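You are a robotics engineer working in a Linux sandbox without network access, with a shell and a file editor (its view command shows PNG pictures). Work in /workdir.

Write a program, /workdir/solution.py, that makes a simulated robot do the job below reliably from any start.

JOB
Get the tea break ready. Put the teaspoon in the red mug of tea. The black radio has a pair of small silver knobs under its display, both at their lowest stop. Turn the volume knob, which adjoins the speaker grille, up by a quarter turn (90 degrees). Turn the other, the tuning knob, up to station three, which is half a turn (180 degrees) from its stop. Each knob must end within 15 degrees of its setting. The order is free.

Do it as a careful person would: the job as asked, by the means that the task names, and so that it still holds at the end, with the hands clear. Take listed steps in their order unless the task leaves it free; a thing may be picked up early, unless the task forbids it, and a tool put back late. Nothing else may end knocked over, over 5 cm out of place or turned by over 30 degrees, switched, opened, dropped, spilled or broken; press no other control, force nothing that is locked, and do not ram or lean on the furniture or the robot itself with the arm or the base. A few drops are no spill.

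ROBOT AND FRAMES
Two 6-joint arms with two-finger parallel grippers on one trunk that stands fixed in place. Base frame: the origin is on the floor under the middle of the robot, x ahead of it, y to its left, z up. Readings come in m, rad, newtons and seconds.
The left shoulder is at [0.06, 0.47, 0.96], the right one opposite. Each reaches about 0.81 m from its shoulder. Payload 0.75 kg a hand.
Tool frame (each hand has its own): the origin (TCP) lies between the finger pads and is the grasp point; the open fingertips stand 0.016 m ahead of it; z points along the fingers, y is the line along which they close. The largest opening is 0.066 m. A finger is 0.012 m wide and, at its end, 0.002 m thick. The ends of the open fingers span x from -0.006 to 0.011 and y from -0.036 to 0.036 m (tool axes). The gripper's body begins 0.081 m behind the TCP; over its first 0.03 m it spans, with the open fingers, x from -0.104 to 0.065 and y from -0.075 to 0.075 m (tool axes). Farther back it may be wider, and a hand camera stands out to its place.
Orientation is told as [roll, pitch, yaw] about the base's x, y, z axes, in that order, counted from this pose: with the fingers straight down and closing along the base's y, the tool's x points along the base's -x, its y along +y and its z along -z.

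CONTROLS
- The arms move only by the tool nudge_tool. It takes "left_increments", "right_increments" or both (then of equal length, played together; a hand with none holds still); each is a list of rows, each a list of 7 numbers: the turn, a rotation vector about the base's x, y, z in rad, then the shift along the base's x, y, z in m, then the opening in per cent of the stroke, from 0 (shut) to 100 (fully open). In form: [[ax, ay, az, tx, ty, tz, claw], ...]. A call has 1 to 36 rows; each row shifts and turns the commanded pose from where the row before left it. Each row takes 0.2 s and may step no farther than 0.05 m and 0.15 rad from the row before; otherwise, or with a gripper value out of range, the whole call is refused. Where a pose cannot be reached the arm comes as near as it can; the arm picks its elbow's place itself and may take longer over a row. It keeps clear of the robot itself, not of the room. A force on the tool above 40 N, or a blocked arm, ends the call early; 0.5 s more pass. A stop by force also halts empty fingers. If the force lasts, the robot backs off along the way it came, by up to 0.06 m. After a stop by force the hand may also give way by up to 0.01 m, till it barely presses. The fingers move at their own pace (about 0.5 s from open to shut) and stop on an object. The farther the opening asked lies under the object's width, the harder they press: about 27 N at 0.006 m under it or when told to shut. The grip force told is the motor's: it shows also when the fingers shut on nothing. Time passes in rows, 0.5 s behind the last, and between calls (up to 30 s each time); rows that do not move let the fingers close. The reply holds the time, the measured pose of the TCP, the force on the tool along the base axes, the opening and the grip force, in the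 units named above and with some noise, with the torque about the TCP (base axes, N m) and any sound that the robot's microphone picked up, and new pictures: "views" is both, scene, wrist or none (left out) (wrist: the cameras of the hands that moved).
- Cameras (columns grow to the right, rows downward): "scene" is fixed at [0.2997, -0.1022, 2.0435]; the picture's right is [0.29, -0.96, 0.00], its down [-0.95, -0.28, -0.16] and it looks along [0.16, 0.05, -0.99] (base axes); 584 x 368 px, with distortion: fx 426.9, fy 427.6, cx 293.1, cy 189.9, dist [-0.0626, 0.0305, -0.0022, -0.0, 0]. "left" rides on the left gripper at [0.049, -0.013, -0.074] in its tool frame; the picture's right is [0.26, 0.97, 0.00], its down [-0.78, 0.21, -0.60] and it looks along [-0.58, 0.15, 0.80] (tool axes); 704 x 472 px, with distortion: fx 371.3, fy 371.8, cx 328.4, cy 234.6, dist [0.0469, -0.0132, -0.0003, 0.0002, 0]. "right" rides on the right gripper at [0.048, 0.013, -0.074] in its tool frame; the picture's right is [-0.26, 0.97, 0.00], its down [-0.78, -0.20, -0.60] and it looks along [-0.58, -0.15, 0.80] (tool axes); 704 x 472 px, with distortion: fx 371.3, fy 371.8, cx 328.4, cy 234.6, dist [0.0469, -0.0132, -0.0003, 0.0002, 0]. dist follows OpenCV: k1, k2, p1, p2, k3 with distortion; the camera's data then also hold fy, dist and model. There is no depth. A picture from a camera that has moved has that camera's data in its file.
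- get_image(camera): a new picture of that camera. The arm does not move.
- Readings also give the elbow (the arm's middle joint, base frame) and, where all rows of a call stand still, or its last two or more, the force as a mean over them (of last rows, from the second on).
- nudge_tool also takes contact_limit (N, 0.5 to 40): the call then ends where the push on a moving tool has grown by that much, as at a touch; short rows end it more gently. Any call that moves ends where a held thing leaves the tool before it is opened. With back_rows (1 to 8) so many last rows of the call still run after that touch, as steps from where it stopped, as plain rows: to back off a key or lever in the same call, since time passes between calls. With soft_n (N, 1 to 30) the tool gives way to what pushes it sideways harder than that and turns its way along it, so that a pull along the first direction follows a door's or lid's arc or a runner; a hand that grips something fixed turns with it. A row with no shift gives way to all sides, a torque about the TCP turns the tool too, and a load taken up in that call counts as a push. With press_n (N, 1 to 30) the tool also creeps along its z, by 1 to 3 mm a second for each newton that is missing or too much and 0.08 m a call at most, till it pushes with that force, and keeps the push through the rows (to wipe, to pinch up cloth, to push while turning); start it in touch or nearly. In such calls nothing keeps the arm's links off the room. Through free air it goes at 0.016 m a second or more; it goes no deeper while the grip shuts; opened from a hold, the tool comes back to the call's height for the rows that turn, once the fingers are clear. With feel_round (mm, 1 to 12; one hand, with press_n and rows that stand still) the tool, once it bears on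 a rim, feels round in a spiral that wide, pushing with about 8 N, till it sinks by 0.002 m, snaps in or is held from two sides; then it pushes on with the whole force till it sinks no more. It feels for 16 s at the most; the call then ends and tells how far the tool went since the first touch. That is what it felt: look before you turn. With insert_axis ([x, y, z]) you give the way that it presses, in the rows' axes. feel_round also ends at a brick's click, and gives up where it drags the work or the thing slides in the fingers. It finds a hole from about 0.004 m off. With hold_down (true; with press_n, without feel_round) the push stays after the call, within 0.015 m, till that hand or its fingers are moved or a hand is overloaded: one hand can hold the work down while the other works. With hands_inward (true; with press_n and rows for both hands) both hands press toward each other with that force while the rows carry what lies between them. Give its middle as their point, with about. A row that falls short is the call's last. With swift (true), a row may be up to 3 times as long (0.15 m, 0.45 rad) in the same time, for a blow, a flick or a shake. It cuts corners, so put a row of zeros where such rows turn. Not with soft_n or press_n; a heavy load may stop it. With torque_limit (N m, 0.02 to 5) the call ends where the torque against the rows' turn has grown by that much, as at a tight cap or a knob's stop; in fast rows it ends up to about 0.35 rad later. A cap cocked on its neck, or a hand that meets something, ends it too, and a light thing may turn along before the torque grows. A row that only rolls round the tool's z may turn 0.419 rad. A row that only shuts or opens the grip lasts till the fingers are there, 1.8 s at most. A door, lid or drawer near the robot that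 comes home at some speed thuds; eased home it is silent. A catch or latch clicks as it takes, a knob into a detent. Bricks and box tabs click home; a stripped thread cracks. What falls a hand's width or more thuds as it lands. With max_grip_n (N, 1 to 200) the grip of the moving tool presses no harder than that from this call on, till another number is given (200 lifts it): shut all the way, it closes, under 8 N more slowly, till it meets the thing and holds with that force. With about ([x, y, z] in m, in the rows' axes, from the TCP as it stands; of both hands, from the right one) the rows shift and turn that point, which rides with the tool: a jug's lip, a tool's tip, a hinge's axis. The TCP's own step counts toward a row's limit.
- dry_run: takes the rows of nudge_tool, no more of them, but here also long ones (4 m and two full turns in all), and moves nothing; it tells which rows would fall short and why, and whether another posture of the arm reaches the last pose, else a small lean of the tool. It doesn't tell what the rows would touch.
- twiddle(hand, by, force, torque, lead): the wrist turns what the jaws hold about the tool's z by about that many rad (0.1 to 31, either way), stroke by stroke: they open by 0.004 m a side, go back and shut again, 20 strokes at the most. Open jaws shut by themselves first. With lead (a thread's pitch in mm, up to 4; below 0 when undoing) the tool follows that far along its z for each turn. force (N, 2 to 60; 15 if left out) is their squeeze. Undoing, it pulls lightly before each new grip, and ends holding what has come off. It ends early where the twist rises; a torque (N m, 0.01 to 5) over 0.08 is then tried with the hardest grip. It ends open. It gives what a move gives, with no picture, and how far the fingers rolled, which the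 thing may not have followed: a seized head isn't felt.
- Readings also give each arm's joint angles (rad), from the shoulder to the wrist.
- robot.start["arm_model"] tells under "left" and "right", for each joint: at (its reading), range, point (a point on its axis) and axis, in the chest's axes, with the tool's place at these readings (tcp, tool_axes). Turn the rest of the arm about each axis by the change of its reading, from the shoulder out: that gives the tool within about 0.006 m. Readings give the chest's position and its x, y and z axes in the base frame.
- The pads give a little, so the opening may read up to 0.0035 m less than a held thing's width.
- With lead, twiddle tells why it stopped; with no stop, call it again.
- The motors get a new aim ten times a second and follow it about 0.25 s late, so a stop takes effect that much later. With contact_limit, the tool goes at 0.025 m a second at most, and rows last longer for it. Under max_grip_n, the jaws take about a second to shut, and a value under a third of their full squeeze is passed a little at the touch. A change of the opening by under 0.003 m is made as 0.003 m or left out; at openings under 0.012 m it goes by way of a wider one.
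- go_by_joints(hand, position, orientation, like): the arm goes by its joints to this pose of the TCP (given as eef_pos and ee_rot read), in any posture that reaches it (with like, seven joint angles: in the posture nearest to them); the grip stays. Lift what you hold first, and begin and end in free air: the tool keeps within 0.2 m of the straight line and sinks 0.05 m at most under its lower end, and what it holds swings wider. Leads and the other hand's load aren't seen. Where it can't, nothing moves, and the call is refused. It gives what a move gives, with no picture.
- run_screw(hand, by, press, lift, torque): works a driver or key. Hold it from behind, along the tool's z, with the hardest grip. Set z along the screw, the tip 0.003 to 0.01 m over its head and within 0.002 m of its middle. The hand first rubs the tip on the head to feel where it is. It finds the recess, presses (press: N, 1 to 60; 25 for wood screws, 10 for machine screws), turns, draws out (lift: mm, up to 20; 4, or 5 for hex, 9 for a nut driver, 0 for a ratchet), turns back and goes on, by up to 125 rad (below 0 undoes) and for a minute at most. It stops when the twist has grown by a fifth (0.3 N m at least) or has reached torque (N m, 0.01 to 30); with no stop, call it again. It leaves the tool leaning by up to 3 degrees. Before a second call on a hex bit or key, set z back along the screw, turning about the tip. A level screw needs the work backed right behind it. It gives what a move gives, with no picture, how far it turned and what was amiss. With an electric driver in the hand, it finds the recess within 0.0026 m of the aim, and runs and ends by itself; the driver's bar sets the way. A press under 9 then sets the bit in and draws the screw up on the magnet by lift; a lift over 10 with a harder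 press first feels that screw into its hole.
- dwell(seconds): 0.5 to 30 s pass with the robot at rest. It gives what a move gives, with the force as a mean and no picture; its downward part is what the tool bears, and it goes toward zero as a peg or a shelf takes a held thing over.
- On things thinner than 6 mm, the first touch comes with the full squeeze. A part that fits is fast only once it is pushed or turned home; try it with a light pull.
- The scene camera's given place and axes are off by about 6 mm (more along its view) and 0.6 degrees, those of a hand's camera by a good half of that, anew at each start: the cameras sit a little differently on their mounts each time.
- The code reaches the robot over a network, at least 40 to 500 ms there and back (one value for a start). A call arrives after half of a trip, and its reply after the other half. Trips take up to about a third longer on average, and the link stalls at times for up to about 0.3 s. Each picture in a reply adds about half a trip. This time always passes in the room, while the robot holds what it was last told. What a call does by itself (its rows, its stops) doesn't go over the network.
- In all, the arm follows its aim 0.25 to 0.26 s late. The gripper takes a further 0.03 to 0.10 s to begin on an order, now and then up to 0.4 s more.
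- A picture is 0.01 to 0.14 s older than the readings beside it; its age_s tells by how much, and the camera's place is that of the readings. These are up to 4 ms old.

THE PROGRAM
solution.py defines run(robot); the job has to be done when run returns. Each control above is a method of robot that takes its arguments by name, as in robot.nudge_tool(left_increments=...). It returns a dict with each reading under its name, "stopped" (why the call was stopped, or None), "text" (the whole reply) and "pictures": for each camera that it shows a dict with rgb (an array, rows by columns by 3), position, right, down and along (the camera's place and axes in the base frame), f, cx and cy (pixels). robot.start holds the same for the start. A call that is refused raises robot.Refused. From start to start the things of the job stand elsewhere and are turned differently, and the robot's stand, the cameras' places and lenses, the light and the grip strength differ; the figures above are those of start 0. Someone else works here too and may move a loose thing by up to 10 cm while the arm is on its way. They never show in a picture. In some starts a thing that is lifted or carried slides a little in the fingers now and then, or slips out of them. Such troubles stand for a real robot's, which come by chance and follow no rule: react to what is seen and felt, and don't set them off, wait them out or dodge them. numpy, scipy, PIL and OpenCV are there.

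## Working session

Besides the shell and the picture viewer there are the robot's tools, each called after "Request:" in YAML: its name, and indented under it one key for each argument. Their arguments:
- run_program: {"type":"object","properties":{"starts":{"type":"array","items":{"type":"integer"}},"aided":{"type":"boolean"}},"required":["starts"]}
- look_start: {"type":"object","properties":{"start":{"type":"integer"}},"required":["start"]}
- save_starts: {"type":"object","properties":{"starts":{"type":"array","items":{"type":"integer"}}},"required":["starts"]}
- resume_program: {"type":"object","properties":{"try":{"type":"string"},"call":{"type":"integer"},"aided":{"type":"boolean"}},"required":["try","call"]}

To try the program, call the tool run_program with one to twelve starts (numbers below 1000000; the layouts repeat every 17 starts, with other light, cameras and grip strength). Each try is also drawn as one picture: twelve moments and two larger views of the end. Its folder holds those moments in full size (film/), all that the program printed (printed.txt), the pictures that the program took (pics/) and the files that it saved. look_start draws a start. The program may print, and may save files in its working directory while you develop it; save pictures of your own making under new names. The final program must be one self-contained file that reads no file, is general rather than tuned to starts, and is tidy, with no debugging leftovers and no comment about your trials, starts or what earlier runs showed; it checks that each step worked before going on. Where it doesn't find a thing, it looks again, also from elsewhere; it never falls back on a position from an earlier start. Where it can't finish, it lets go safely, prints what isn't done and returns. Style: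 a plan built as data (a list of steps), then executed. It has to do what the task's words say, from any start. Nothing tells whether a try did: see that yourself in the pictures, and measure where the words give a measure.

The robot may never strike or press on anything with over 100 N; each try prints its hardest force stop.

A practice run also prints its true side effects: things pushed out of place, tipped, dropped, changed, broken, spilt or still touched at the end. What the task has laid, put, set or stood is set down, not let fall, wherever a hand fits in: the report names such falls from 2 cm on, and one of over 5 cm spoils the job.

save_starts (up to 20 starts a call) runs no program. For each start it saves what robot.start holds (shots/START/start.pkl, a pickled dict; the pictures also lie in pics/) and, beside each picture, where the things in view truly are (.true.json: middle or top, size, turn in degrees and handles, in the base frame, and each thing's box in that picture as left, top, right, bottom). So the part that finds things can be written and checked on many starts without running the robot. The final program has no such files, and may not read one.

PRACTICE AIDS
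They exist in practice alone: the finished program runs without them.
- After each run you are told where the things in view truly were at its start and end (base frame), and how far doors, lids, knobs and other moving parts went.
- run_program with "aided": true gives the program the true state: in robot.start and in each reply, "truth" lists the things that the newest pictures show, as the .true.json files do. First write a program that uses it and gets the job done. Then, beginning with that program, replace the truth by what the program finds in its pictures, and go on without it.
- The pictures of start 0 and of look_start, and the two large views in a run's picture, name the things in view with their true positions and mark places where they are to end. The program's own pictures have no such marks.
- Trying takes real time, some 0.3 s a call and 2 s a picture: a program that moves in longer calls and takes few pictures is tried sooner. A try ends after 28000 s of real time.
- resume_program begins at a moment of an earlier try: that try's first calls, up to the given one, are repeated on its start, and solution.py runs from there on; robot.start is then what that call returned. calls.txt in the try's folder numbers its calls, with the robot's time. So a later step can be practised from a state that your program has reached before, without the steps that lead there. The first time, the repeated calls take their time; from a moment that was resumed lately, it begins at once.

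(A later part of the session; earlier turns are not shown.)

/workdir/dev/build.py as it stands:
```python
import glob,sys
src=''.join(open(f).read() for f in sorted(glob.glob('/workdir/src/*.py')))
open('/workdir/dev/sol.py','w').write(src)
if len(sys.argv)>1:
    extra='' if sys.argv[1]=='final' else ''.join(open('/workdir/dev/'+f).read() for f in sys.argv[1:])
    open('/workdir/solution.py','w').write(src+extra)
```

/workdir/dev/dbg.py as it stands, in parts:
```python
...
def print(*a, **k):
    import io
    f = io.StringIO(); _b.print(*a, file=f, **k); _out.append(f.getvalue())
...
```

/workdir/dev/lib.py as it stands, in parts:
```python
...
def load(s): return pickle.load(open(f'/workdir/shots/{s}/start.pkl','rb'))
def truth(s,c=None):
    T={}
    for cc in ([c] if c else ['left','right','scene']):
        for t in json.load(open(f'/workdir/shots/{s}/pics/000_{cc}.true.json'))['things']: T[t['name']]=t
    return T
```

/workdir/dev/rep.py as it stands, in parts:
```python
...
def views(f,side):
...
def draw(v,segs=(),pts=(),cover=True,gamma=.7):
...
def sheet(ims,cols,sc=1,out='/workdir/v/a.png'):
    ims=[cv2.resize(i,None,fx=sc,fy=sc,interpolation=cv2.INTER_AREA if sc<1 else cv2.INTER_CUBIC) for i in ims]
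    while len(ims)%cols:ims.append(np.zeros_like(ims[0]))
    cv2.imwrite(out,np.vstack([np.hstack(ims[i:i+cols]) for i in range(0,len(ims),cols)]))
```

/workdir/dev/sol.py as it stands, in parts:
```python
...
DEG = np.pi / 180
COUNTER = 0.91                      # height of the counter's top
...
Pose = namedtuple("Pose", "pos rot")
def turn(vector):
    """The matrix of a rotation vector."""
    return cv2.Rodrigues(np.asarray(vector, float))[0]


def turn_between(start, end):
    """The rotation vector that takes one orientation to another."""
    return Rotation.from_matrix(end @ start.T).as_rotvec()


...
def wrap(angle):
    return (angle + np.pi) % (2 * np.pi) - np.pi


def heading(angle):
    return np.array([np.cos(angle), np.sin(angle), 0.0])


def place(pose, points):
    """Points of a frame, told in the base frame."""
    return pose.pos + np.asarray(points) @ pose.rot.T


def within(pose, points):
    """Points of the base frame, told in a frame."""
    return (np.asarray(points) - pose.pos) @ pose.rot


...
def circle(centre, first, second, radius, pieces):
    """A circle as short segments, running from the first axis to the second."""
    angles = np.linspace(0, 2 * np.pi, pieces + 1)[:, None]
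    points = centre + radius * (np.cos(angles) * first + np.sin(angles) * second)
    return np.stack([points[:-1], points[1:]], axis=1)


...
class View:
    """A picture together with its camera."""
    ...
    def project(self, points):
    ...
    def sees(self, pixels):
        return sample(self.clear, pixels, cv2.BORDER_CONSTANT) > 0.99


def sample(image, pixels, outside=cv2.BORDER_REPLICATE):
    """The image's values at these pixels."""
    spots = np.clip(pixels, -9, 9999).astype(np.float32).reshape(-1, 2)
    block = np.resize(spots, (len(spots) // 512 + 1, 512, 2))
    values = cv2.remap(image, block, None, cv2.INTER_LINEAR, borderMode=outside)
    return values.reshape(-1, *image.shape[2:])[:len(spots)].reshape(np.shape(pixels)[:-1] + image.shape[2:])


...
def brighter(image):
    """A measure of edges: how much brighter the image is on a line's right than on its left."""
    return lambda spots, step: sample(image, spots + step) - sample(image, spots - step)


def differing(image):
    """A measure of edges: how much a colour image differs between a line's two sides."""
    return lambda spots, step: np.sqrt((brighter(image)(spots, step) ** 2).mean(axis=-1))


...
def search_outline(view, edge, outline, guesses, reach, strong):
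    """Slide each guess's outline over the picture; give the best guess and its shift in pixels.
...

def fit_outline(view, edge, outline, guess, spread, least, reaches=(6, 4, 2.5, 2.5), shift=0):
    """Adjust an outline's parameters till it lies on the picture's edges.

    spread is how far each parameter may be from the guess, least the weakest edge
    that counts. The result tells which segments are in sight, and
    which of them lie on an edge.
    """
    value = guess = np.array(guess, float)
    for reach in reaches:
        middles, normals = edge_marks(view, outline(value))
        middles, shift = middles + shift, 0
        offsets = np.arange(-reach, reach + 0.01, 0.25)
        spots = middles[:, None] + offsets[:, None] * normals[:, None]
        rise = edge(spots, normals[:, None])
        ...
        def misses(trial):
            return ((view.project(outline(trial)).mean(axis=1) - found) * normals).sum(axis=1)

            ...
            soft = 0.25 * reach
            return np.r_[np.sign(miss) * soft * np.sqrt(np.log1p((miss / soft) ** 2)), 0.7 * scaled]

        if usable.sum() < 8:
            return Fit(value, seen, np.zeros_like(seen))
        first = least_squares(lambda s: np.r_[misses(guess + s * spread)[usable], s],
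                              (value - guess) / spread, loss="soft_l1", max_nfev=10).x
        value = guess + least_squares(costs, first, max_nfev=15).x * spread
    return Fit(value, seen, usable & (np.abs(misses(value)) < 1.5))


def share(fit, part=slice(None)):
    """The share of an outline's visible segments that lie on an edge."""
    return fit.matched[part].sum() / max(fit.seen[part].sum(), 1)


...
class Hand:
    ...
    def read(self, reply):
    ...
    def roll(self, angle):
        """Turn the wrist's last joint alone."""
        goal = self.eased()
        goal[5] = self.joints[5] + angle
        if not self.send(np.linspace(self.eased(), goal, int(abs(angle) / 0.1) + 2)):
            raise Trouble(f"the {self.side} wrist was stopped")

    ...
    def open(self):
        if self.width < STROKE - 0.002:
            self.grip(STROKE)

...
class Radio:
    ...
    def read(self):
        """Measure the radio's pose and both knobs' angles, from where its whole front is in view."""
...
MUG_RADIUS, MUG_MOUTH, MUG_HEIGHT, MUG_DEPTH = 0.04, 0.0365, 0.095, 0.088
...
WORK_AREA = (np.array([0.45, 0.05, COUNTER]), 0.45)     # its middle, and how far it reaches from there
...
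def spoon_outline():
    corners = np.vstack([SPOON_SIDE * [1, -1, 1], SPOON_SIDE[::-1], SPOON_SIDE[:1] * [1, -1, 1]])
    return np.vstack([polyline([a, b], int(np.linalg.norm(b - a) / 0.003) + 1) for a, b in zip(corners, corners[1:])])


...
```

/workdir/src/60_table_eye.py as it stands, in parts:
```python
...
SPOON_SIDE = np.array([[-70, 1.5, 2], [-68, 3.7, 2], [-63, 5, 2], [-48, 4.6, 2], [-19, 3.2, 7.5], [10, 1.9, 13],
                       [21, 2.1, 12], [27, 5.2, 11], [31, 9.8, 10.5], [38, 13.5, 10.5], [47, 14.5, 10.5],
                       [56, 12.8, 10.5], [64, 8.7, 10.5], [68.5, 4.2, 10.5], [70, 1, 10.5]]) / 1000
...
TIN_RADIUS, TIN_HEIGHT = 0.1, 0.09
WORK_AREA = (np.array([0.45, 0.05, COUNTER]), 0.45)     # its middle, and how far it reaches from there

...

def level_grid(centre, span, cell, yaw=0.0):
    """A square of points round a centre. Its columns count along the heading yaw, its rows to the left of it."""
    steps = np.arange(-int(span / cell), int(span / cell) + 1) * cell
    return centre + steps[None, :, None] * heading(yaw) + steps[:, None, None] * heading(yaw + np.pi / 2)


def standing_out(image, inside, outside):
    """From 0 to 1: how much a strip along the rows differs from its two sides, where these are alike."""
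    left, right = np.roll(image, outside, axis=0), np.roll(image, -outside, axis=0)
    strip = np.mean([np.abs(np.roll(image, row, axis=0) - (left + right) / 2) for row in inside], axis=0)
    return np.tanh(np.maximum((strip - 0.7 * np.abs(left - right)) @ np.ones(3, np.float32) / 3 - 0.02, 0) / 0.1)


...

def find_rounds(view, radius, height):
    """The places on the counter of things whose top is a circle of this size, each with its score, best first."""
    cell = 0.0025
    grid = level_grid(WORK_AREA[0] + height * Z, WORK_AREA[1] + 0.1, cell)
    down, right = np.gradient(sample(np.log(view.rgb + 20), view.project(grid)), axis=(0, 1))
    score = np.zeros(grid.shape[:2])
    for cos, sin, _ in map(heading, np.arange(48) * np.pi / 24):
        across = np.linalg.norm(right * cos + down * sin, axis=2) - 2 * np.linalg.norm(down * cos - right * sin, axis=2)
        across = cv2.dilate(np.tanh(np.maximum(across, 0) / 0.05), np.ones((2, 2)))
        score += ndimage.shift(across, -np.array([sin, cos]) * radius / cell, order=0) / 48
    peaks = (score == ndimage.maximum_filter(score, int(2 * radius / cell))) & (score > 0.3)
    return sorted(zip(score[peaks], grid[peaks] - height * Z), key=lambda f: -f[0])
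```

View /workdir/v/a.png

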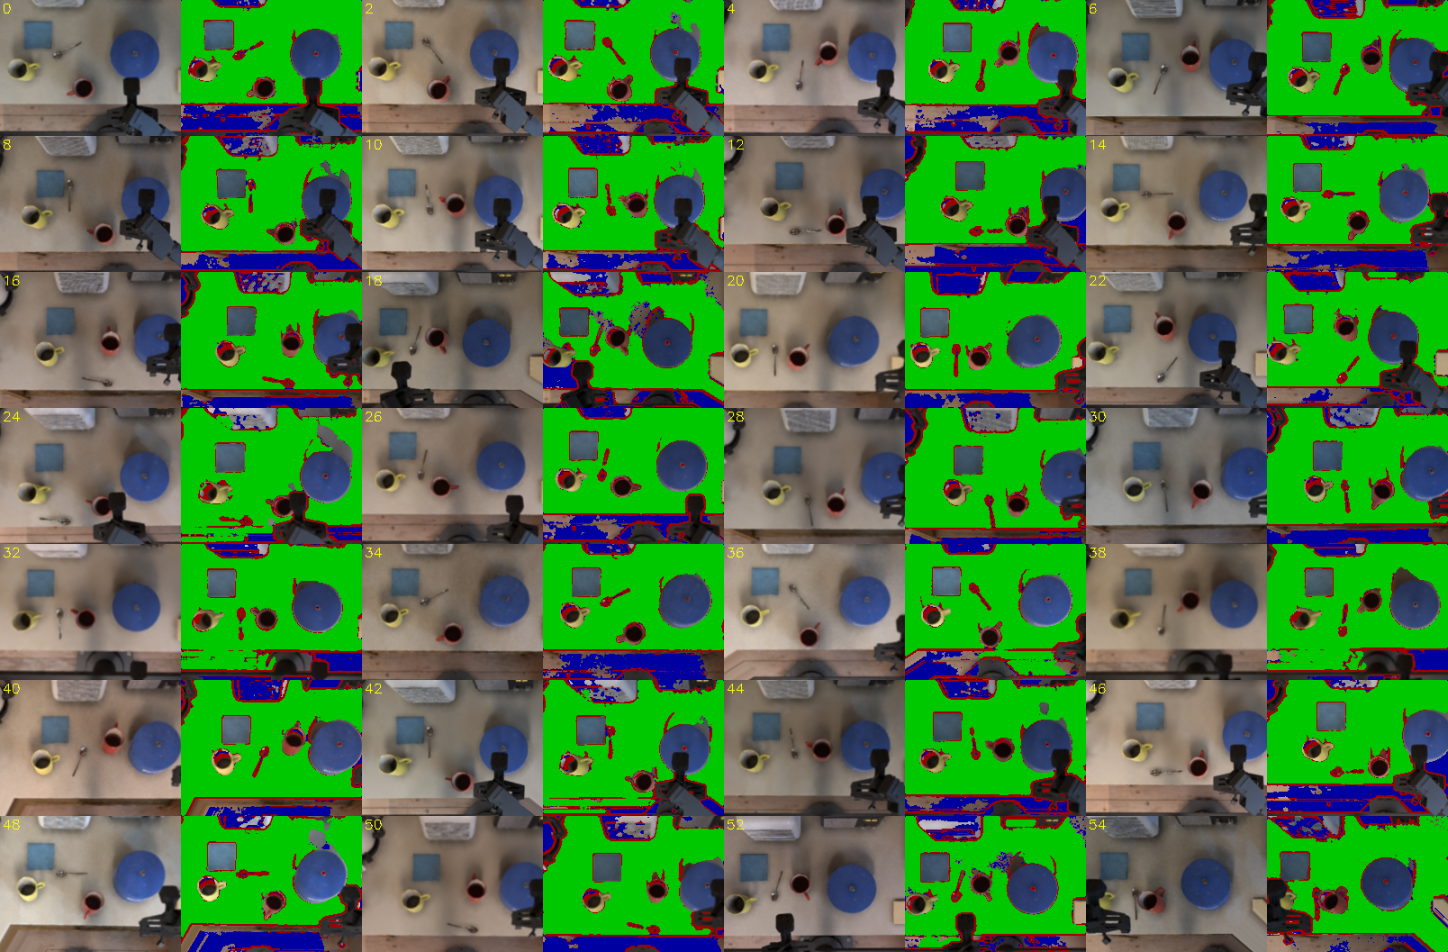

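```bash
cd /workdir; python3 - <<'E'
p='src/60_table_eye.py';s=open(p).read()
a=s.index('def standing_out(');b=s.index('def find_rounds(')
s=s[:a]+'''class TopView:
    """A picture laid out on a level plane, as if taken from straight above."""

    def __init__(self, view, centre, span):
        self.grid = level_grid(centre, span, CELL)
        pixels = view.project(self.grid)
        self.rgb, self.seen = sample(view.rgb, pixels), view.sees(pixels)
        middle = self.seen & (np.linalg.norm(self.grid - centre, axis=2) < 0.2)
        self.counter = np.median(self.rgb[middle], axis=0) if middle.any() else np.zeros(3)
        self.rgb[~self.seen] = self.counter

    def like_counter(self, rgb):
        off = np.log((rgb + 20) / (self.counter + 20))
        light = off.mean(axis=2)
        return (np.linalg.norm(off - light[..., None], axis=2) < 0.13) & (light > -0.6) & (light < 0.45)

    def small_things(self):
        """From 0 to 1: how much each place stands out from plain counter round it."""
        ground = cv2.medianBlur(np.clip(self.rgb, 0, 255).astype(np.uint8), 27).astype(np.float32)
        off = np.abs(np.log((self.rgb + 20) / (ground + 20))).mean(axis=2)
        return (np.tanh((off / 0.13) ** 2) * self.like_counter(ground) * self.seen).astype(np.float32)


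def spoon_patterns(yaw):
    """Weights that tell how much the handle and the bowl of a spoon stand out from their surroundings."""
    x, y, _ = np.moveaxis(level_grid(np.zeros(3), 0.09, CELL) @ turn(Z * yaw), 2, 0)
    inside = np.abs(y) < np.interp(x, SPOON_SIDE[:, 0], np.maximum(SPOON_SIDE[:, 1], 0.0025), left=-1, right=-1)
    gap = ndimage.distance_transform_edt(~inside) * CELL
    border = (gap > 0.004) & (gap < 0.014)
    return [(inside & part) / (inside & part).sum() - 1.0 * (border & part) / (border & part).sum()
            for part in (x < 0.02, x >= 0.02)]


def guess_spoons(view, centre, span, yaws, lifts=(0.0,)):
    """Poses near a centre where the picture looks like a spoon, each with its score, best first."""
    found = []
    for lift in lifts:
        top = TopView(view, centre + (lift + 0.007) * Z, span + 0.09)
        things, near = top.small_things(), np.linalg.norm(top.grid - centre, axis=2) < span
        for yaw in yaws:
            handle, bowl = (np.maximum(cv2.filter2D(things, -1, pattern), 0) for pattern in spoon_patterns(yaw))
            scores = np.sqrt(handle * bowl) * near
            best = np.unravel_index(scores.argmax(), scores.shape)
            found.append((scores[best], Pose(top.grid[best] - 0.007 * Z, turn(Z * yaw))))
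    return sorted(found, key=lambda f: -f[0])


'''+s[b:]
s=s.replace('''def level_grid(centre, span, cell, yaw=0.0):
    """A square of points round a centre. Its columns count along the heading yaw, its rows to the left of it."""
    steps = np.arange(-int(span / cell), int(span / cell) + 1) * cell
    return centre + steps[None, :, None] * heading(yaw) + steps[:, None, None] * heading(yaw + np.pi / 2)
''','''def level_grid(centre, span, cell):
    """A square of points round a centre. Its columns count along x, its rows along y."""
    steps = np.arange(-int(span / cell), int(span / cell) + 1) * cell
    return centre + steps[None, :, None] * X + steps[:, None, None] * Y
''')
s=s.replace("WORK_AREA = (np.array([0.45, 0.05, COUNTER]), 0.45)","CELL = 0.002                        # of pictures that are laid out on a level plane\nWORK_AREA = (np.array([0.45, 0.1, COUNTER]), 0.36)")
open(p,'w').write(s)
E
cd dev; python3 build.py; python3 t_scene.py $(seq 0 56) | paste - -
```

```text
0 spoon 0.77 other 0.63 [13. 10.] | [74. 19.] 1.3	1 spoon 0.82 other 0.67 [0. 5.] | [25. -9.] 1.3
2 spoon 0.81 other 0.58 [12. 14.] | [74. 20.] 1.3	3 spoon 0.87 other 0.62 [ 6. -6.] | [68. 22.] 1.3
4 spoon 0.86 other 0.55 [3. 2.] | [73.  9.] 1.3	5 spoon 0.68 other 0.59 [  0. -12.] | [67. 23.] 1.3
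6 spoon 0.81 other 0.63 [11.  9.] | [25. 19.] 1.3	7 spoon 0.57 other 0.64 [17.  2.] | [78. 24.] 1.4
8 spoon 0.68 other 0.65 [10.  7.] | [26. 31.] 1.4	9 spoon 0.76 other 0.75 [ 1. -2.] | [ 17. -13.] 1.3
10 spoon 0.71 other 0.65 [7. 2.] | [26. 36.] 1.3	11 spoon 0.74 other 0.58 [-4.  8.] | [67.  7.] 1.3
12 spoon 0.63 other 0.54 [-6. -6.] | [72.  6.] 1.3	13 spoon 0.84 other 0.58 [19. -5.] | [69.  5.] 1.3
14 spoon 0.80 other 0.69 [-13.   3.] | [29. 19.] 1.3	15 spoon 0.94 other 0.68 [12. -2.] | [31. 10.] 1.3
16 spoon 0.63 other 0.64 [2. 9.] | [ 24. -19.] 1.3	17 spoon 0.80 other 0.61 [ 15. -10.] | [74. 16.] 1.3
18 spoon 0.85 other 0.65 [ 0. -7.] | [78. -3.] 1.3	19 spoon 0.79 other 0.61 [-8.  6.] | [71. 18.] 1.3
20 spoon 0.89 other 0.61 [-4.  0.] | [67. 23.] 1.3	21 spoon 0.84 other 0.62 [7. 4.] | [73. 11.] 1.3
22 spoon 0.74 other 0.64 [12. -8.] | [69. 23.] 1.3	23 spoon 0.80 other 0.56 [-9. -5.] | [66. 10.] 1.3
24 spoon 0.63 other 0.61 [-1.  8.] | [68. 13.] 1.3	25 spoon 0.71 other 0.59 [-6. -1.] | [67. 14.] 1.3
26 spoon 0.88 other 0.52 [1. 0.] | [72. 15.] 1.3	27 spoon 0.80 other 0.70 [-7. -8.] | [20. 18.] 1.3
28 spoon 0.79 other 0.68 [-12.   0.] | [ 22. -14.] 1.3	29 spoon 0.61 other 0.62 [-2.  2.] | [72.  7.] 1.3
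30 spoon 0.83 other 0.73 [5. 9.] | [ 25. -15.] 1.3	31 spoon 0.70 other 0.64 [-5.  5.] | [20. 28.] 1.3
32 spoon 0.84 other 0.67 [-4.  4.] | [21. 22.] 1.3	33 spoon 0.61 other 0.55 [ 8. -5.] | [20.  5.] 1.3
34 spoon 0.80 other 0.60 [ -1. -10.] | [73. 16.] 1.3	35 spoon 0.85 other 0.60 [  4. -11.] | [68. 21.] 1.2
36 spoon 0.83 other 0.60 [ 6. -2.] | [73. 18.] 1.3	37 spoon 0.93 other 0.64 [6. 4.] | [74. -7.] 1.2
38 spoon 0.85 other 0.68 [1. 0.] | [21. 20.] 1.3	39 spoon 0.76 other 0.62 [0. 2.] | [68. 23.] 1.3
40 spoon 0.90 other 0.59 [  1. -13.] | [ 24. -13.] 1.3	41 spoon 0.61 other 0.59 [-1.  2.] | [67. 13.] 1.2
42 spoon 0.71 other 0.59 [-2. 15.] | [67. 15.] 1.3	43 spoon 0.78 other 0.65 [ 1. 10.] | [21. 36.] 1.3
44 spoon 0.76 other 0.59 [ 9. -8.] | [69. 17.] 1.3	45 spoon 0.73 other 0.59 [ 2. -6.] | [68.  7.] 1.3
46 spoon 0.69 other 0.69 [10. -2.] | [73.  7.] 1.3	47 spoon 0.88 other 0.63 [ 3. 11.] | [25. -4.] 1.3
48 spoon 0.81 other 0.70 [-11.   3.] | [28. 21.] 1.4	49 spoon 0.90 other 0.65 [-2. -2.] | [72. 16.] 1.3
50 spoon 0.68 other 0.55 [-8. -1.] | [66.  5.] 1.4	51 spoon 0.74 other 0.63 [-9.  6.] | [29. -7.] 1.3
52 spoon 0.84 other 0.61 [-8. -3.] | [ 19. -12.] 1.3	53 spoon 0.78 other 0.62 [-16.  -4.] | [19. 33.] 1.3
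54 spoon 0.66 other 0.58 [2. 4.] | [73. -5.] 1.3	55 spoon 0.82 other 0.62 [-7. -2.] | [72. 12.] 1.3
56 spoon 0.77 other 0.64 [-2.  6.] | [68. 24.] 1.4	
```

```bash
cd /workdir; python3 - <<'E'
p='src/60_table_eye.py';s=open(p).read()
s=s.replace('''    return [(inside & part) / (inside & part).sum() - 1.0 * (border & part) / (border & part).sum()
            for part in (x < 0.02, x >= 0.02)]
''','''    beyond = (np.abs(x) > 0.076) & (np.abs(x) < 0.09) & (np.abs(y) < 0.005)
    return [sum(weight * (zone & part) / (zone & part).sum() for zone, weight in ((inside, 1), (border, -0.8), (beyond, -0.4)))
            for part in (x < 0.02, x >= 0.02)]
''')
s=s.replace('''        things, near = top.small_things(), np.linalg.norm(top.grid - centre, axis=2) < span
''','''        things = top.small_things()
        near = (np.linalg.norm(top.grid - centre, axis=2) < span) & (top.grid[..., 0] < BACK_ROW)
''')
s=s.replace("CELL = 0.002 ","BACK_ROW = 0.65                     # from this x on stand the appliances\nCELL = 0.002 ")
open(p,'w').write(s)
E
cd dev; python3 build.py; python3 t_scene.py $(seq 0 56) | awk '{print $1,$3,$5,$(NF-2),$(NF-1)}' | paste - - - - -
```

```text
0 0.78 0.39 [44. 35.]	1 0.85 0.63 [25. 18.]	2 0.81 0.49 [50. 36.]	3 0.89 0.48 [42. 36.]	4 0.86 0.41 26. -20.]
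5 0.51 0.49 [26. 16.]	6 0.82 0.56 32. -22.]	7 0.62 0.47 [20. 32.]	8 0.69 0.66 [26. 30.]	9 0.77 0.66 17. -13.]
10 0.72 0.65 [26. 36.]	11 0.72 0.52 [44. 22.]	12 0.64 0.49 30. -10.]	13 0.84 0.52 [47. 21.]	14 0.80 0.53 [49. 32.]
15 0.95 0.48 [53. 9.]	16 0.69 0.52 [45. 23.]	17 0.80 0.55 [51. 30.]	18 0.87 0.60 [19. 8.]	19 0.79 0.54 [30. 9.]
20 0.90 0.55 [44. 36.]	21 0.85 0.48 [45. 30.]	22 0.68 0.45 [44. 38.]	23 0.81 0.48 [43. 26.]	24 0.66 0.52 [39. -2.]
25 0.72 0.46 [42. 29.]	26 0.88 0.47 [47. 14.]	27 0.81 0.55 [20. 18.]	28 0.74 0.55 [44. 22.]	29 0.62 0.56 [30. 23.]
30 0.82 0.55 [45. 22.]	31 0.71 0.51 [21. 15.]	32 0.84 0.53 [25. 7.]	33 0.65 0.44 [45. 22.]	34 0.79 0.54 [50. 31.]
35 0.87 0.44 [43. 37.]	36 0.84 0.44 [19. 16.]	37 0.93 0.61 31. -17.]	38 0.87 0.51 [21. 21.]	39 0.70 0.57 [24. -4.]
40 0.90 0.61 24. -12.]	41 0.66 0.43 [29. 42.]	42 0.72 0.45 [44. 30.]	43 0.80 0.56 [21. 19.]	44 0.77 0.44 26. -15.]
45 0.70 0.54 [63. 39.]	46 0.71 0.52 27. -17.]	47 0.89 0.51 [45. 23.]	48 0.82 0.52 [28. 21.]	49 0.91 0.50 [30. 41.]
50 0.73 0.48 [62. 40.]	51 0.75 0.48 [29. 36.]	52 0.87 0.64 19. -12.]	53 0.80 0.53 [34. 3.]	54 0.70 0.46 23. -17.]
55 0.84 0.48 [27. 26.]	56 0.74 0.47 [43. 39.]			
```

```bash
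cd /workdir; python3 - <<'E'
p='src/60_table_eye.py';s=open(p).read()
a=s.index('def find_rounds(')
s=s[:a]+'''def fit_spoon(view, guess, spread):
    """The spoon's pose next to a guess, and how much of its outline is in sight; None if it doesn't fit."""
    sides = spoon_outline()

    def pose_of(change):
        return Pose(guess.pos + guess.rot @ change[:3], guess.rot @ turn(change[3:]))

    def edge(spots, step):              # the spoon is full of edges: take the one with plain counter outside
        across, outside = differing(view.rgb)(spots, step), differing(view.rgb)(spots + 3 * step, 1.5 * step)
        return np.log((across + 4) / (outside + 4))

    _, shift = search_outline(view, edge, lambda pose: place(pose, sides), [guess], 20, 0.7)
    fit = fit_outline(view, edge, lambda change: place(pose_of(change), sides), np.zeros(6),
                      np.array(spread), 0.25, (9, 6, 4, 3, 3), shift)
    fit_spoon.q = (share(fit), fit.seen.mean())
    return pose_of(fit.value) if share(fit) > 0.5 and fit.matched.sum() > 20 else None


def find_rounds(view, radius, height):
    """The middles of circular tops of this size and at this height over the counter."""
    grid = level_grid(WORK_AREA[0] + height * Z, WORK_AREA[1] + 0.2, CELL)
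    down, right = np.gradient(sample(np.log(view.rgb + 20), view.project(grid)), axis=(0, 1))
    score = np.zeros(grid.shape[:2])
    for cos, sin, _ in map(heading, np.arange(48) * np.pi / 24):
        across = np.linalg.norm(right * cos + down * sin, axis=2) - 2 * np.linalg.norm(down * cos - right * sin, axis=2)
        across = cv2.dilate(np.tanh(np.maximum(across, 0) / 0.04), np.ones((3, 3)))
        score += ndimage.shift(across, -np.array([sin, cos]) * radius / CELL, order=0) / 48
    score = ndimage.gaussian_filter(score, 1)
    peaks = (score == ndimage.maximum_filter(score, int(3 * radius / CELL))) & (score > 0.5)
    return sorted(zip(score[peaks], grid[peaks]), key=lambda f: -f[0])


def tints(view, points):
    """The colour at these points, without its brightness."""
    shade = np.log(sample(view.rgb, view.project(points)) + 20)
    return shade - shade.mean(axis=-1, keepdims=True)


def rim_tint(view, top, radius):
    return np.median(tints(view, circle(top, X, Y, radius - 0.001, 36)[:, 0]), axis=0)


def handle_heading(view, top, tint):
    """The way that a mug's handle points: where the mug's tint reaches out in a narrow strip."""
    rays = np.array([heading(angle) for angle in np.arange(72) * 5 * DEG])
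    like = tints(view, top - 0.018 * Z + rays[:, None] * np.linspace(0.052, 0.074, 6)[:, None]) @ tint
    like = like.mean(axis=1)
    return rays[(like - 0.4 * (np.roll(like, 4) + np.roll(like, -4))).argmax()]


def fit_mug(view, guess, reach):
    """The pose of the red mug's rim next to a guess of its middle; None if it doesn't show there."""
    red, green, _ = np.moveaxis(view.rgb, 2, 0)
    edge, mouth = brighter(100 * (red - green) / (red + green + 80)), circle(np.zeros(3), X, Y, MUG_MOUTH, 72)
    guesses = [view.camera.pos + scale * (guess - view.camera.pos) for scale in (0.88, 0.94, 1, 1.06, 1.12)]
    near, shift = search_outline(view, edge, lambda top: top + mouth, guesses, reach, 10)

    def pose_of(change):
        return Pose(near + change[:3], turn([*change[3:], 0]))

    fit = fit_outline(view, edge, lambda change: place(pose_of(change), mouth), np.zeros(5),
                      np.array([0.03, 0.03, 0.03, 0.05, 0.05]), 2, shift=shift)
    fit_mug.q = (share(fit), fit.seen.mean())
    return pose_of(fit.value) if share(fit) > 0.6 and fit.matched.mean() > 0.4 else None
'''
open(p,'w').write(s)
E
cd dev; python3 build.py; cat > t_mugs.py <<'E'
from lib import *
import sol,sys,time
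from sol import DEG
np.set_printoptions(precision=2,suppress=True,linewidth=200)
def axis(t): return np.array(t['centre'])-.0195*sol.heading(t['yaw']*DEG)
for s in map(int,sys.argv[1:]):
    st=load(s);v=sol.View(st['pictures']['scene']);T={}
    for k in range(s%17,57,17):T.update(truth(k))
    R=sol.find_rounds(v,.04,.095);print(s,end=' ')
    C=np.median(sol.tints(v,sol.level_grid(sol.WORK_AREA[0],.2,.01)).reshape(-1,3),axis=0)
    names={n:axis(T[n]) for n in ('red mug','yellow mug','blue mug','milk mug') if n in T}
    k=0
    for sc,p in R:
        n=[n for n in names if np.linalg.norm((names[n]-p)[:2])<.03]
        t=sol.rim_tint(v,p,.04)-C
        if n and n[0][0] in 'ry':
            h=sol.handle_heading(v,p,t)
            print('%s %.2f %.2f %.2f h%d|'%(n[0][0],sc,np.linalg.norm(t),t[0]-t[1],sol.wrap(np.arctan2(h[1],h[0])-T[n[0]]['yaw']*DEG)/DEG),end=' ')
        elif not n and p[0]<.66 and (np.linalg.norm(t)>.2 or sc>.75): print('? %.2f %.2f %.2f'%(sc,np.linalg.norm(t),t[0]-t[1]),p[:2],end='|')
    for sc,p in sol.find_rounds(v,.1,.09):
        t=sol.rim_tint(v,p,.09)-C
        if p[0]<.66 and np.linalg.norm(t)>.2:print('T%s %.2f %.2f'%('*'*int(np.linalg.norm((T['biscuit tin']['centre']-p)[:2])<.03),sc,np.linalg.norm(t)),end=' ')
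    print()
E
python3 t_mugs.py $(seq 0 3 56)
```

```text
0 y 0.97 0.18 0.01 h-10| r 0.97 0.24 0.29 h0| ? 0.78 0.07 -0.03 [ 0.39 -0.13]|? 0.57 0.29 -0.17 [ 0.12 -0.41]|T* 0.97 0.60 
3 r 1.00 0.22 0.27 h2| y 0.67 0.08 0.00 h-5| ? 0.55 0.37 -0.23 [-0.01 -0.39]|T* 0.93 0.60 
6 ? 0.99 0.05 -0.03 [0.56 0.58]|y 0.99 0.22 0.00 h-5| r 0.99 0.29 0.34 h-2| ? 0.78 0.06 -0.02 [ 0.47 -0.29]|? 0.77 0.08 -0.05 [0.52 0.51]|T* 0.82 0.56 
9 y 0.96 0.20 0.01 h-5| r 0.95 0.22 0.27 h0| ? 0.85 0.22 -0.08 [ 0.46 -0.19]|? 0.51 0.25 -0.14 [ 0.25 -0.36]|T* 0.89 0.58 
12 r 1.00 0.23 0.28 h0| y 0.96 0.18 0.00 h-15| ? 0.71 0.29 -0.13 [ 0.45 -0.2 ]|? 0.52 0.25 -0.14 [ 0.25 -0.26]|T* 0.92 0.61 
15 r 0.98 0.18 0.24 h4| y 0.97 0.17 -0.01 h-10| ? 0.87 0.07 -0.03 [ 0.41 -0.24]|? 0.50 0.30 -0.18 [-0.02 -0.41]|T* 0.95 0.60 
18 r 0.99 0.19 0.23 h3| y 0.95 0.15 -0.01 h-5| ? 0.89 0.02 -0.00 [0.35 0.24]|? 0.76 0.24 -0.16 [0.39 0.57]|T* 0.98 0.58 
21 y 0.99 0.20 0.01 h0| r 0.95 0.25 0.30 h0| ? 0.82 0.01 -0.00 [ 0.4 -0.4]|? 0.75 0.12 -0.07 [ 0.09 -0.41]|? 0.55 0.34 -0.21 [ 0.   -0.38]|T* 0.93 0.59 
24 y 0.93 0.14 0.01 h-5| r 0.87 0.10 0.14 h-4| ? 0.81 0.04 -0.01 [ 0.36 -0.09]|? 0.57 0.24 -0.16 [0.38 0.49]|T* 0.99 0.62 
27 r 0.99 0.17 0.22 h0| y 0.97 0.20 0.01 h0| ? 0.84 0.03 -0.01 [ 0.29 -0.21]|? 0.76 0.09 -0.04 [ 0.18 -0.13]|T* 0.99 0.59 
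30 r 0.98 0.17 0.22 h-2| y 0.98 0.18 -0.01 h-10| ? 0.86 0.09 -0.04 [ 0.46 -0.36]|? 0.55 0.28 -0.16 [-0.02 -0.41]|T* 0.82 0.60 
33 r 0.99 0.23 0.28 h-2| y 0.93 0.18 0.00 h-10| ? 0.73 0.47 -0.22 [ 0.45 -0.28]|T* 0.90 0.60 
36 y 0.98 0.17 -0.01 h-5| r 0.98 0.16 0.21 h0| ? 0.90 0.03 -0.01 [ 0.42 -0.31]|T* 0.95 0.63 
39 y 0.95 0.19 0.01 h-10| r 0.95 0.20 0.24 h2| ? 0.85 0.03 -0.01 [ 0.46 -0.3 ]|T* 0.88 0.57 
42 r 0.99 0.25 0.31 h0| ? 0.94 0.05 -0.03 [0.54 0.58]|y 0.94 0.16 -0.00 h-10| ? 0.79 0.44 -0.20 [ 0.41 -0.17]|T* 0.93 0.60 
45 r 0.99 0.17 0.21 h2| y 0.99 0.17 -0.02 h-5| T* 0.94 0.62 
48 r 0.97 0.14 0.19 h-4| y 0.96 0.17 -0.01 h-10| ? 0.83 0.07 -0.03 [ 0.41 -0.26]|? 0.79 0.12 -0.05 [ 0.06 -0.39]|? 0.53 0.33 -0.20 [-0.04 -0.39]|T* 0.89 0.62 
51 y 0.96 0.17 -0.00 h-10| r 0.94 0.15 0.21 h4| T* 0.99 0.60 
54 r 0.97 0.19 0.24 h-2| ? 0.66 0.46 -0.32 [0.38 0.57]|T* 0.99 0.57 
```

```bash
cd /workdir/dev; python3 - <<'E'
from lib import *
import sol,rep
from sol import *
np.set_printoptions(precision=2,suppress=True,linewidth=200)
P=np.array([load(s)['pictures']['scene']['position'] for s in range(57)]);print(P.min(0),P.max(0))
for side in ('left','right'):
    P=np.array([load(s)[side+'_eef_pos'] for s in range(57)]);print(side,P.min(0),P.max(0))
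g=level_grid(np.array([.45,.1,.95]),.4,.02);cov=np.mean([(lambda v:v.sees(v.project(g)))(View(load(s)['pictures']['scene'])) for s in range(57)],axis=0)
print('always seen y range at x=.3,.45,.6',[(g[cov[:,i]==1,i,1].min().round(2),g[cov[:,i]==1,i,1].max().round(2)) for i in (13,20,27)])
np.set_printoptions(precision=1)
V=rep.views('../runs/017_start12/log.pkl','left');ims=[]
T=Pose(np.array([.364,.096,.91]),turn(Z*94*DEG))
for v in V[:6]:
    G=guess_spoons(v,T.pos,.05,(94+np.arange(-20,21,5))*DEG,np.arange(-.03,.031,.015))
    p=fit_spoon(v,G[0][1],[.01,.01,.015,.05,.05,.1])
    print(v.i,'%.2f'%G[0][0],within(T,G[0][1].pos)*1000,np.round(fit_spoon.q,2),p and (within(T,p.pos)*1000,turn_between(T.rot,p.rot)@T.rot/DEG))
    ims.append(rep.draw(v,[place(p or G[0][1],spoon_outline())])[:300,100:600])
rep.sheet(ims,3)
E
```

```text
[ 0.08 -0.3   1.95] [0.58 0.42 2.1 ]
left [0.26 0.11 1.16] [0.3  0.47 1.19]
right [ 0.25 -0.47  1.16] [ 0.3  -0.12  1.19]
always seen y range at x=.3,.45,.6 [(np.float64(-0.24), np.float64(0.22)), (np.float64(-0.3), np.float64(0.3)), (np.float64(-0.3), np.float64(0.32))]
0 0.00 [ 41.3 -10.9 -30. ] [0.  0.1] None
2 0.73 [13.2 17.1  0. ] [0.6 0.9] (array([ -4.1,  21.8, -13.5]), array([25.3,  2.2, -4.1]))
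4 0.66 [10.  -0.7  0. ] [0.6 1. ] (array([10.1,  1.7, -6.9]), array([-0.1,  6.1, -3.9]))
6 0.71 [6.1 1.6 0. ] [0.6 0.9] (array([ 6.2,  3.8, -5.1]), array([ 7.5,  5.6, -4. ]))
8 0.67 [-20.    1.4 -15. ] [0.5 0.9] None
11 0.59 [25.5 20.3  0. ] [0.5 1. ] (array([18.3, 18.5, -0.6]), array([  6.8,   1.4, -10.6]))
```

View /workdir/v/a.png

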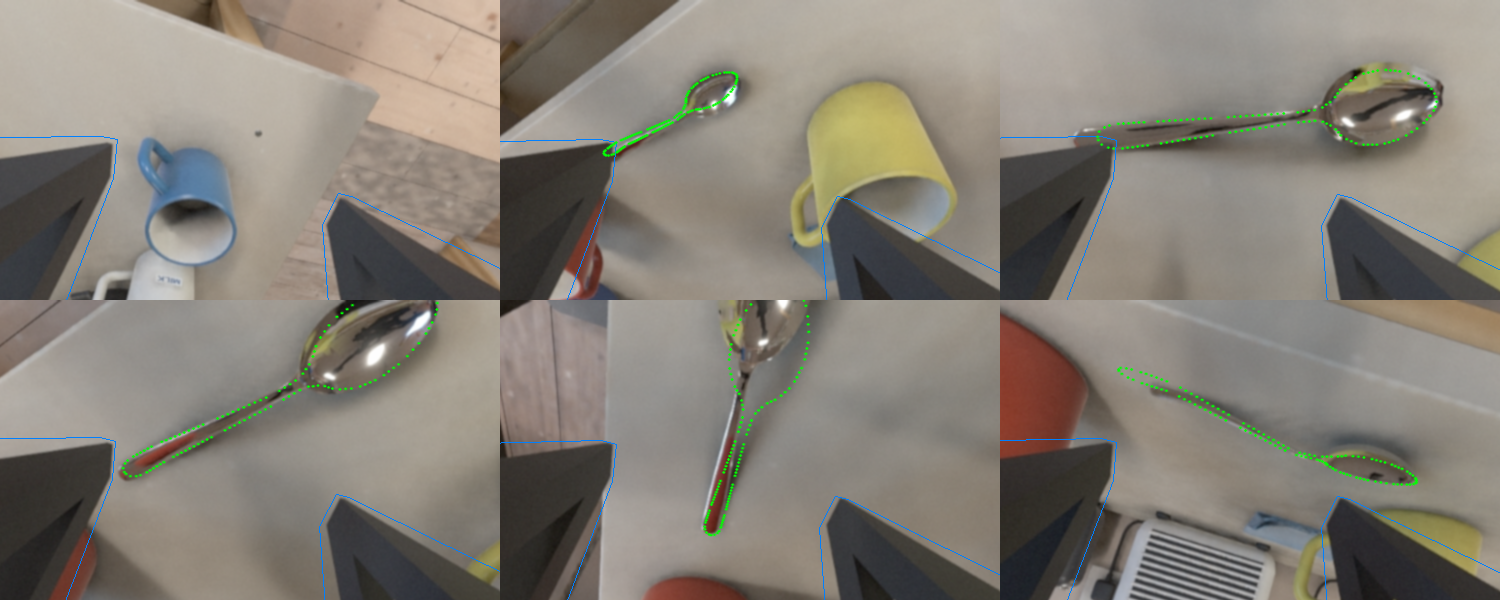

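```bash
cd /workdir/dev; cat > e18.py <<'E'
from lib import *
import sol,rep
from sol import *
V=rep.views('../runs/017_start12/log.pkl','left')[1:6]
for n in ('001','002','003','004','007','010'):
    j=json.load(open(f'/workdir/runs/005_start0/pics/{n}_left.json'));j=j.get('camera',j) if isinstance(j.get('camera'),dict) else j
    j['rgb']=cv2.imread(f'/workdir/runs/005_start0/pics/{n}_left.png')[...,::-1];V.append(View(j))
ims=[]
for v in V[:9]:
    sh=(100*np.log(v.rgb+20))
    dx,dy=(cv2.Sobel(sh,-1,*o).astype(np.int16) for o in ((1,0),(0,1)))
    noise=np.median(np.hypot(dx,dy).max(axis=2));print(noise)
    e=cv2.Canny(dx,dy,max(2.5*noise,12),max(5*noise,25),L2gradient=True)
    m=cv2.morphologyEx(e,cv2.MORPH_CLOSE,cv2.getStructuringElement(cv2.MORPH_ELLIPSE,(15,15)))
    im=rep.draw(v,cover=False);im[m>0]=im[m>0]*.5+np.array([0,100,0]);im[e>0]=(0,0,255);ims.append(im[:290,130:600])
rep.sheet(ims,3)
E
python3 e18.py | xargs
```

```text
8.602325 5.3851647 7.2111025 8.0 9.486833 8.602325 8.246211 7.81025 7.0
```

View /workdir/v/a.png

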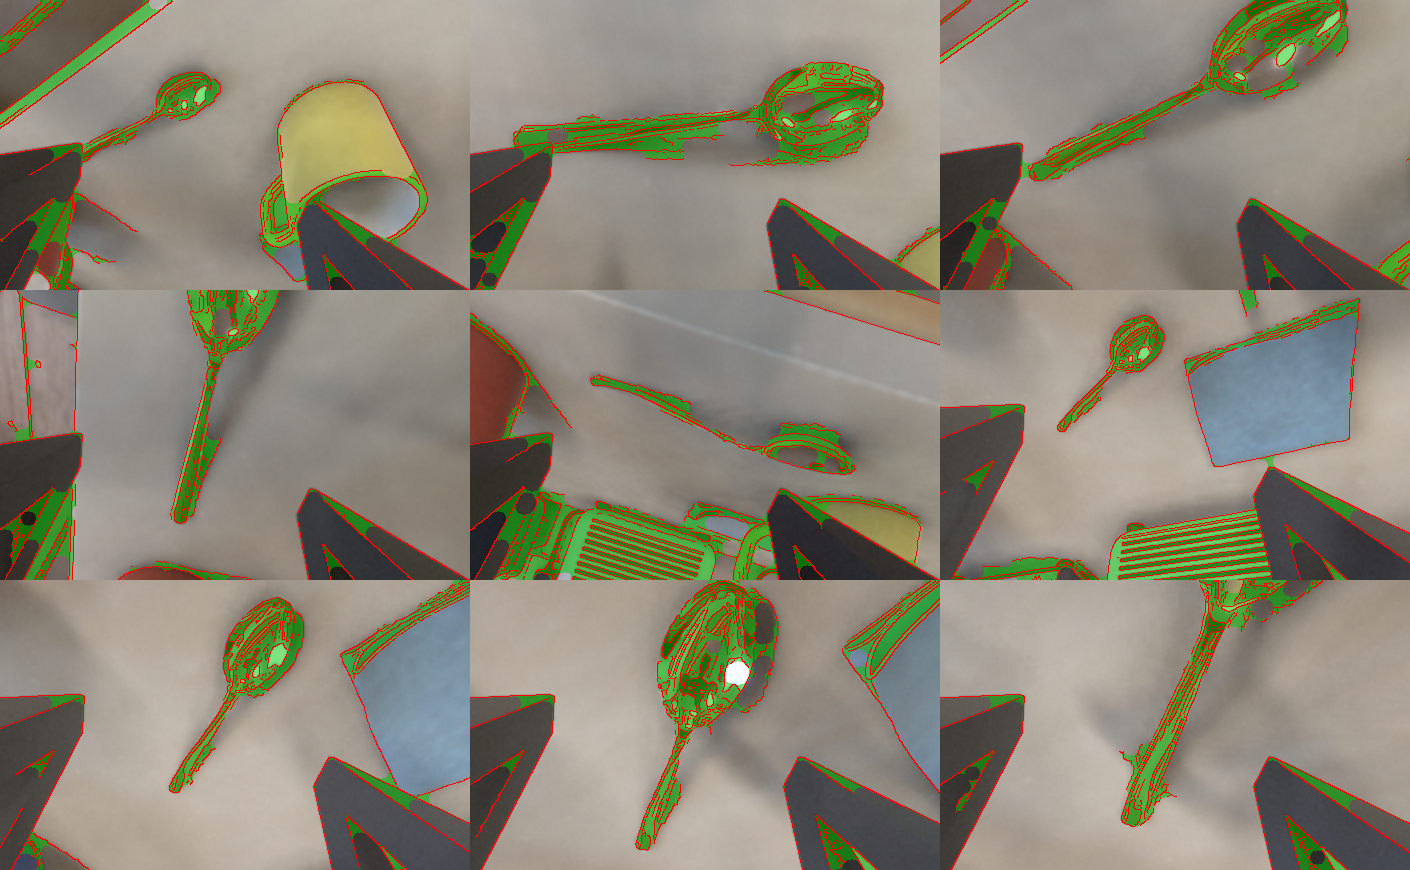

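```bash
cd /workdir/dev; python3 - <<'E'
s=open('e18.py').read()
a=s.index('    dx,dy=');b=s.index('    m=cv2.morph')
s=s[:a]+'''    fine,coarse=(np.hypot(cv2.Sobel(i,-1,1,0),cv2.Sobel(i,-1,0,1)).max(axis=2) for i in (sh,cv2.GaussianBlur(sh,(0,0),2)))
    sharp=fine-1.25*coarse
    noise=np.median(fine);print(noise)
    e=(sharp>1.3*noise).astype(np.uint8)
'''+s[b:]
open('e18.py','w').write(s)
E
python3 e18.py | xargs
```

```text
9.346823 6.1469913 7.940585 8.409062 10.186081 9.342005 8.889864 8.385355 7.4224386
```

View /workdir/v/a.png

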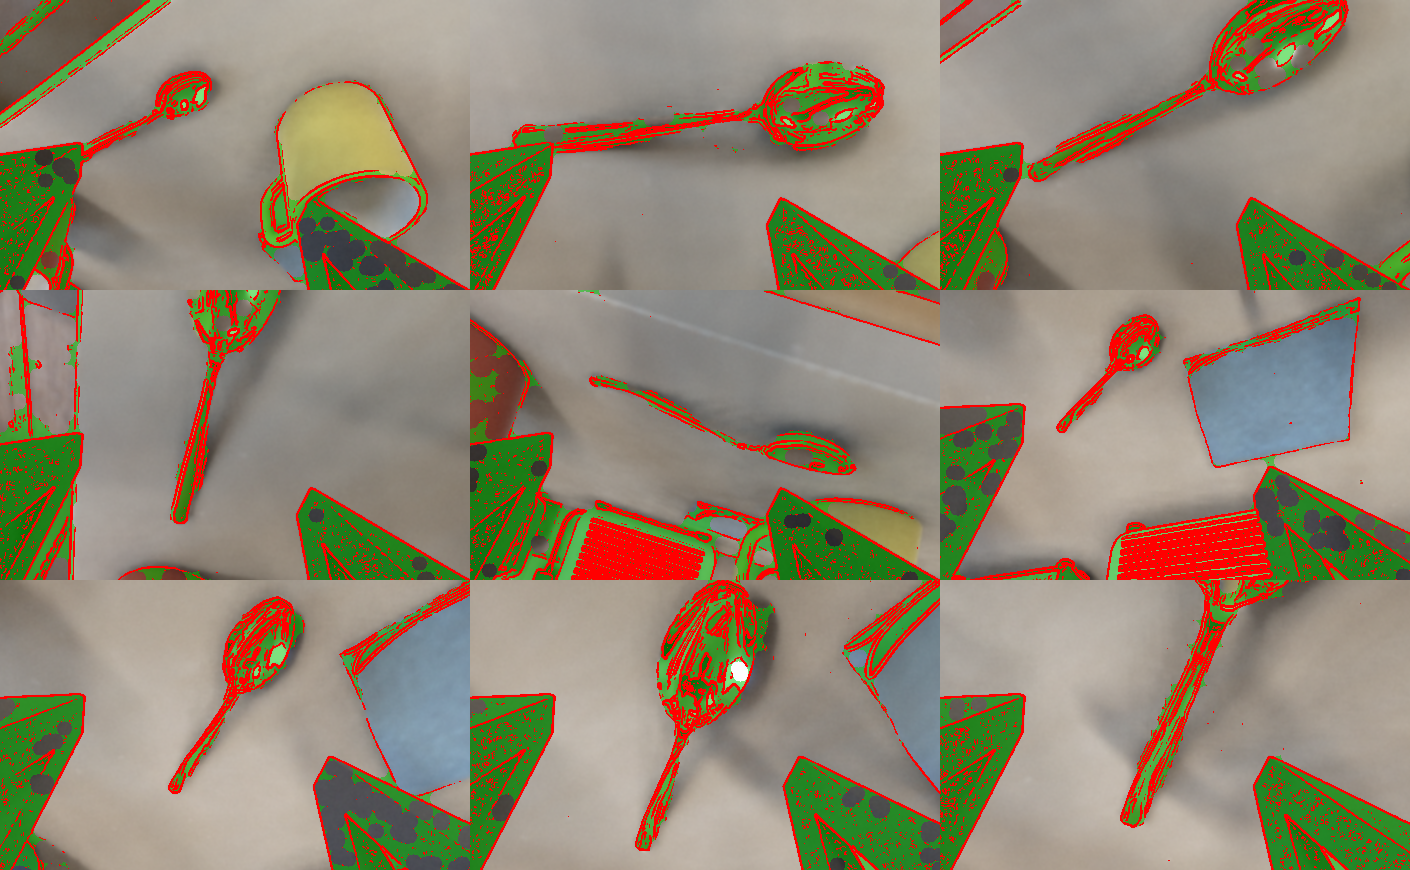

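```bash
cd /workdir; python3 - <<'E'
p='src/60_table_eye.py';s=open(p).read()
a=s.index('def fit_spoon(');b=s.index('def find_rounds(')
s=s[:a]+'''def sharp_patches(view):
    """1 where the picture is full of sharp detail, as on polished steel; 0 on plain faces and soft shadows."""
    shade = np.log(view.rgb + 20)
    fine, coarse = (np.hypot(cv2.Sobel(image, -1, 1, 0), cv2.Sobel(image, -1, 0, 1)).max(axis=2)
                    for image in (shade, cv2.GaussianBlur(shade, (0, 0), 2)))
    open_view = cv2.erode(view.clear, np.ones((5, 5))) > 0
    labels, _ = ndimage.label((fine - 1.25 * coarse > 1.3 * np.median(fine)) & open_view, np.ones((3, 3)))
    sharp = (labels > 0) & (np.bincount(labels.ravel())[labels] > 12)
    disc = cv2.getStructuringElement(cv2.MORPH_ELLIPSE, (19, 19))
    patches = cv2.erode(cv2.morphologyEx(sharp.astype(np.float32), cv2.MORPH_CLOSE, disc), np.ones((2, 2)))
    return cv2.GaussianBlur(patches, (0, 0), 1.5)


def fit_spoon(view, guess, spread):
    """The spoon's pose next to a guess, from a hand's camera; None if the picture doesn't show it there."""
    sides, edge = spoon_outline(), brighter(-100 * sharp_patches(view))

    def pose_of(change):
        return Pose(guess.pos + guess.rot @ change[:3], guess.rot @ turn(change[3:]))

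    guesses = [pose_of(np.array([0, 0, rise * spread[2], 0, 0, yaw * spread[5]]))
               for rise in (-1, -0.5, 0, 0.5, 1) for yaw in (-1, -0.5, 0, 0.5, 1)]
    guess, shift = search_outline(view, edge, lambda pose: place(pose, sides), guesses, 24, 40)
    fit = fit_outline(view, edge, lambda change: place(pose_of(change), sides), np.zeros(6),
                      np.array(spread), 10, (14, 10, 7, 5), shift, slack=3)
    fit_spoon.q = (share(fit), fit.seen.mean())
    return pose_of(fit.value) if share(fit) > 0.55 and fit.matched.sum() > 20 else None


'''+s[b:]
open(p,'w').write(s)
p='src/10_core.py';s=open(p).read()
s=s.replace("reaches=(6, 4, 2.5, 2.5), shift=0):","reaches=(6, 4, 2.5, 2.5), shift=0, slack=1.5):").replace("np.abs(misses(value)) < 1.5","np.abs(misses(value)) < slack")
s=s.replace('''    that counts. The result tells which segments are in sight, and
    which of them lie on an edge.''','''    that counts. The result tells which segments are in sight, and which of them lie
    within slack pixels of an edge.''')
open(p,'w').write(s)
E
cd dev; python3 build.py; cat > t_spoon.py <<'E'
from lib import *
import sol,rep,time
from sol import *
np.set_printoptions(precision=1,suppress=True,linewidth=200)
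V=[(v,Pose(np.array([.364,.096,.91]),turn(Z*94*DEG)),94) for v in rep.views('../runs/017_start12/log.pkl','left')[1:6]]
for n in ('001','002','003','004'):
    j=json.load(open(f'/workdir/runs/005_start0/pics/{n}_left.json'));j=j.get('camera',j) if isinstance(j.get('camera'),dict) else j
    j['rgb']=cv2.imread(f'/workdir/runs/005_start0/pics/{n}_left.png')[...,::-1];V.append((View(j),Pose(np.array([.545,.14,.91]),turn(Z*120*DEG)),120))
ims=[]
for v,T,y in V:
    t=time.time()
    G=guess_spoons(v,T.pos,.05,(y+np.arange(-20,21,5))*DEG,np.arange(-.03,.031,.015))
    p=fit_spoon(v,G[0][1],[.01,.01,.015,.005,.01,.07])
    print('%.2f'%G[0][0],within(T,G[0][1].pos)*1000,np.round(fit_spoon.q,2)*100,p and (within(T,p.pos)*1000,turn_between(T.rot,p.rot)@T.rot/DEG),round(time.time()-t,1))
    ims.append(rep.draw(v,[place(p or G[0][1],spoon_outline())],cover=False)[:290,130:600])
rep.sheet(ims,3)
E
python3 t_spoon.py
```

```text
0.73 [13.2 17.1  0. ] [92. 87.] (array([ 4.6, 21.5,  2.4]), array([-0.1, -0.4, -3.7])) 0.3
0.66 [10.  -0.7  0. ] [79. 89.] (array([4.1, 1.5, 6. ]), array([-0.2,  0.2, -2.3])) 0.3
0.71 [6.1 1.6 0. ] [74. 88.] (array([4.5, 5. , 3.7]), array([ 0.3,  0.2, -1.5])) 0.3
0.67 [-20.    1.4 -15. ] [82. 76.] (array([ 2.6,  4.2, -0. ]), array([-0.2,  0.2, -2.9])) 0.3
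0.59 [25.5 20.3  0. ] [ 63. 100.] (array([20.1,  3.6, -7.1]), array([ 0.3, -0. , -3.9])) 0.3
0.75 [ 4.5 -0.3 15. ] [ 97. 100.] (array([ 1.9,  1.5, 18.5]), array([-0.3, -1.4,  1.5])) 0.3
0.76 [ 8.2  2.2 15. ] [ 99. 100.] (array([-0.4,  0.6,  5.7]), array([-0.1,  0. ,  1.7])) 0.3
0.73 [ 1.7 -1.   0. ] [98. 97.] (array([ 0.1, -0.1,  1.2]), array([-0.3,  0.9,  1.4])) 0.3
0.55 [-42.  -12.7 -30. ] [71. 69.] (array([-0.4,  2.6,  3.2]), array([-0.1, -2.1,  2.6])) 0.3
```

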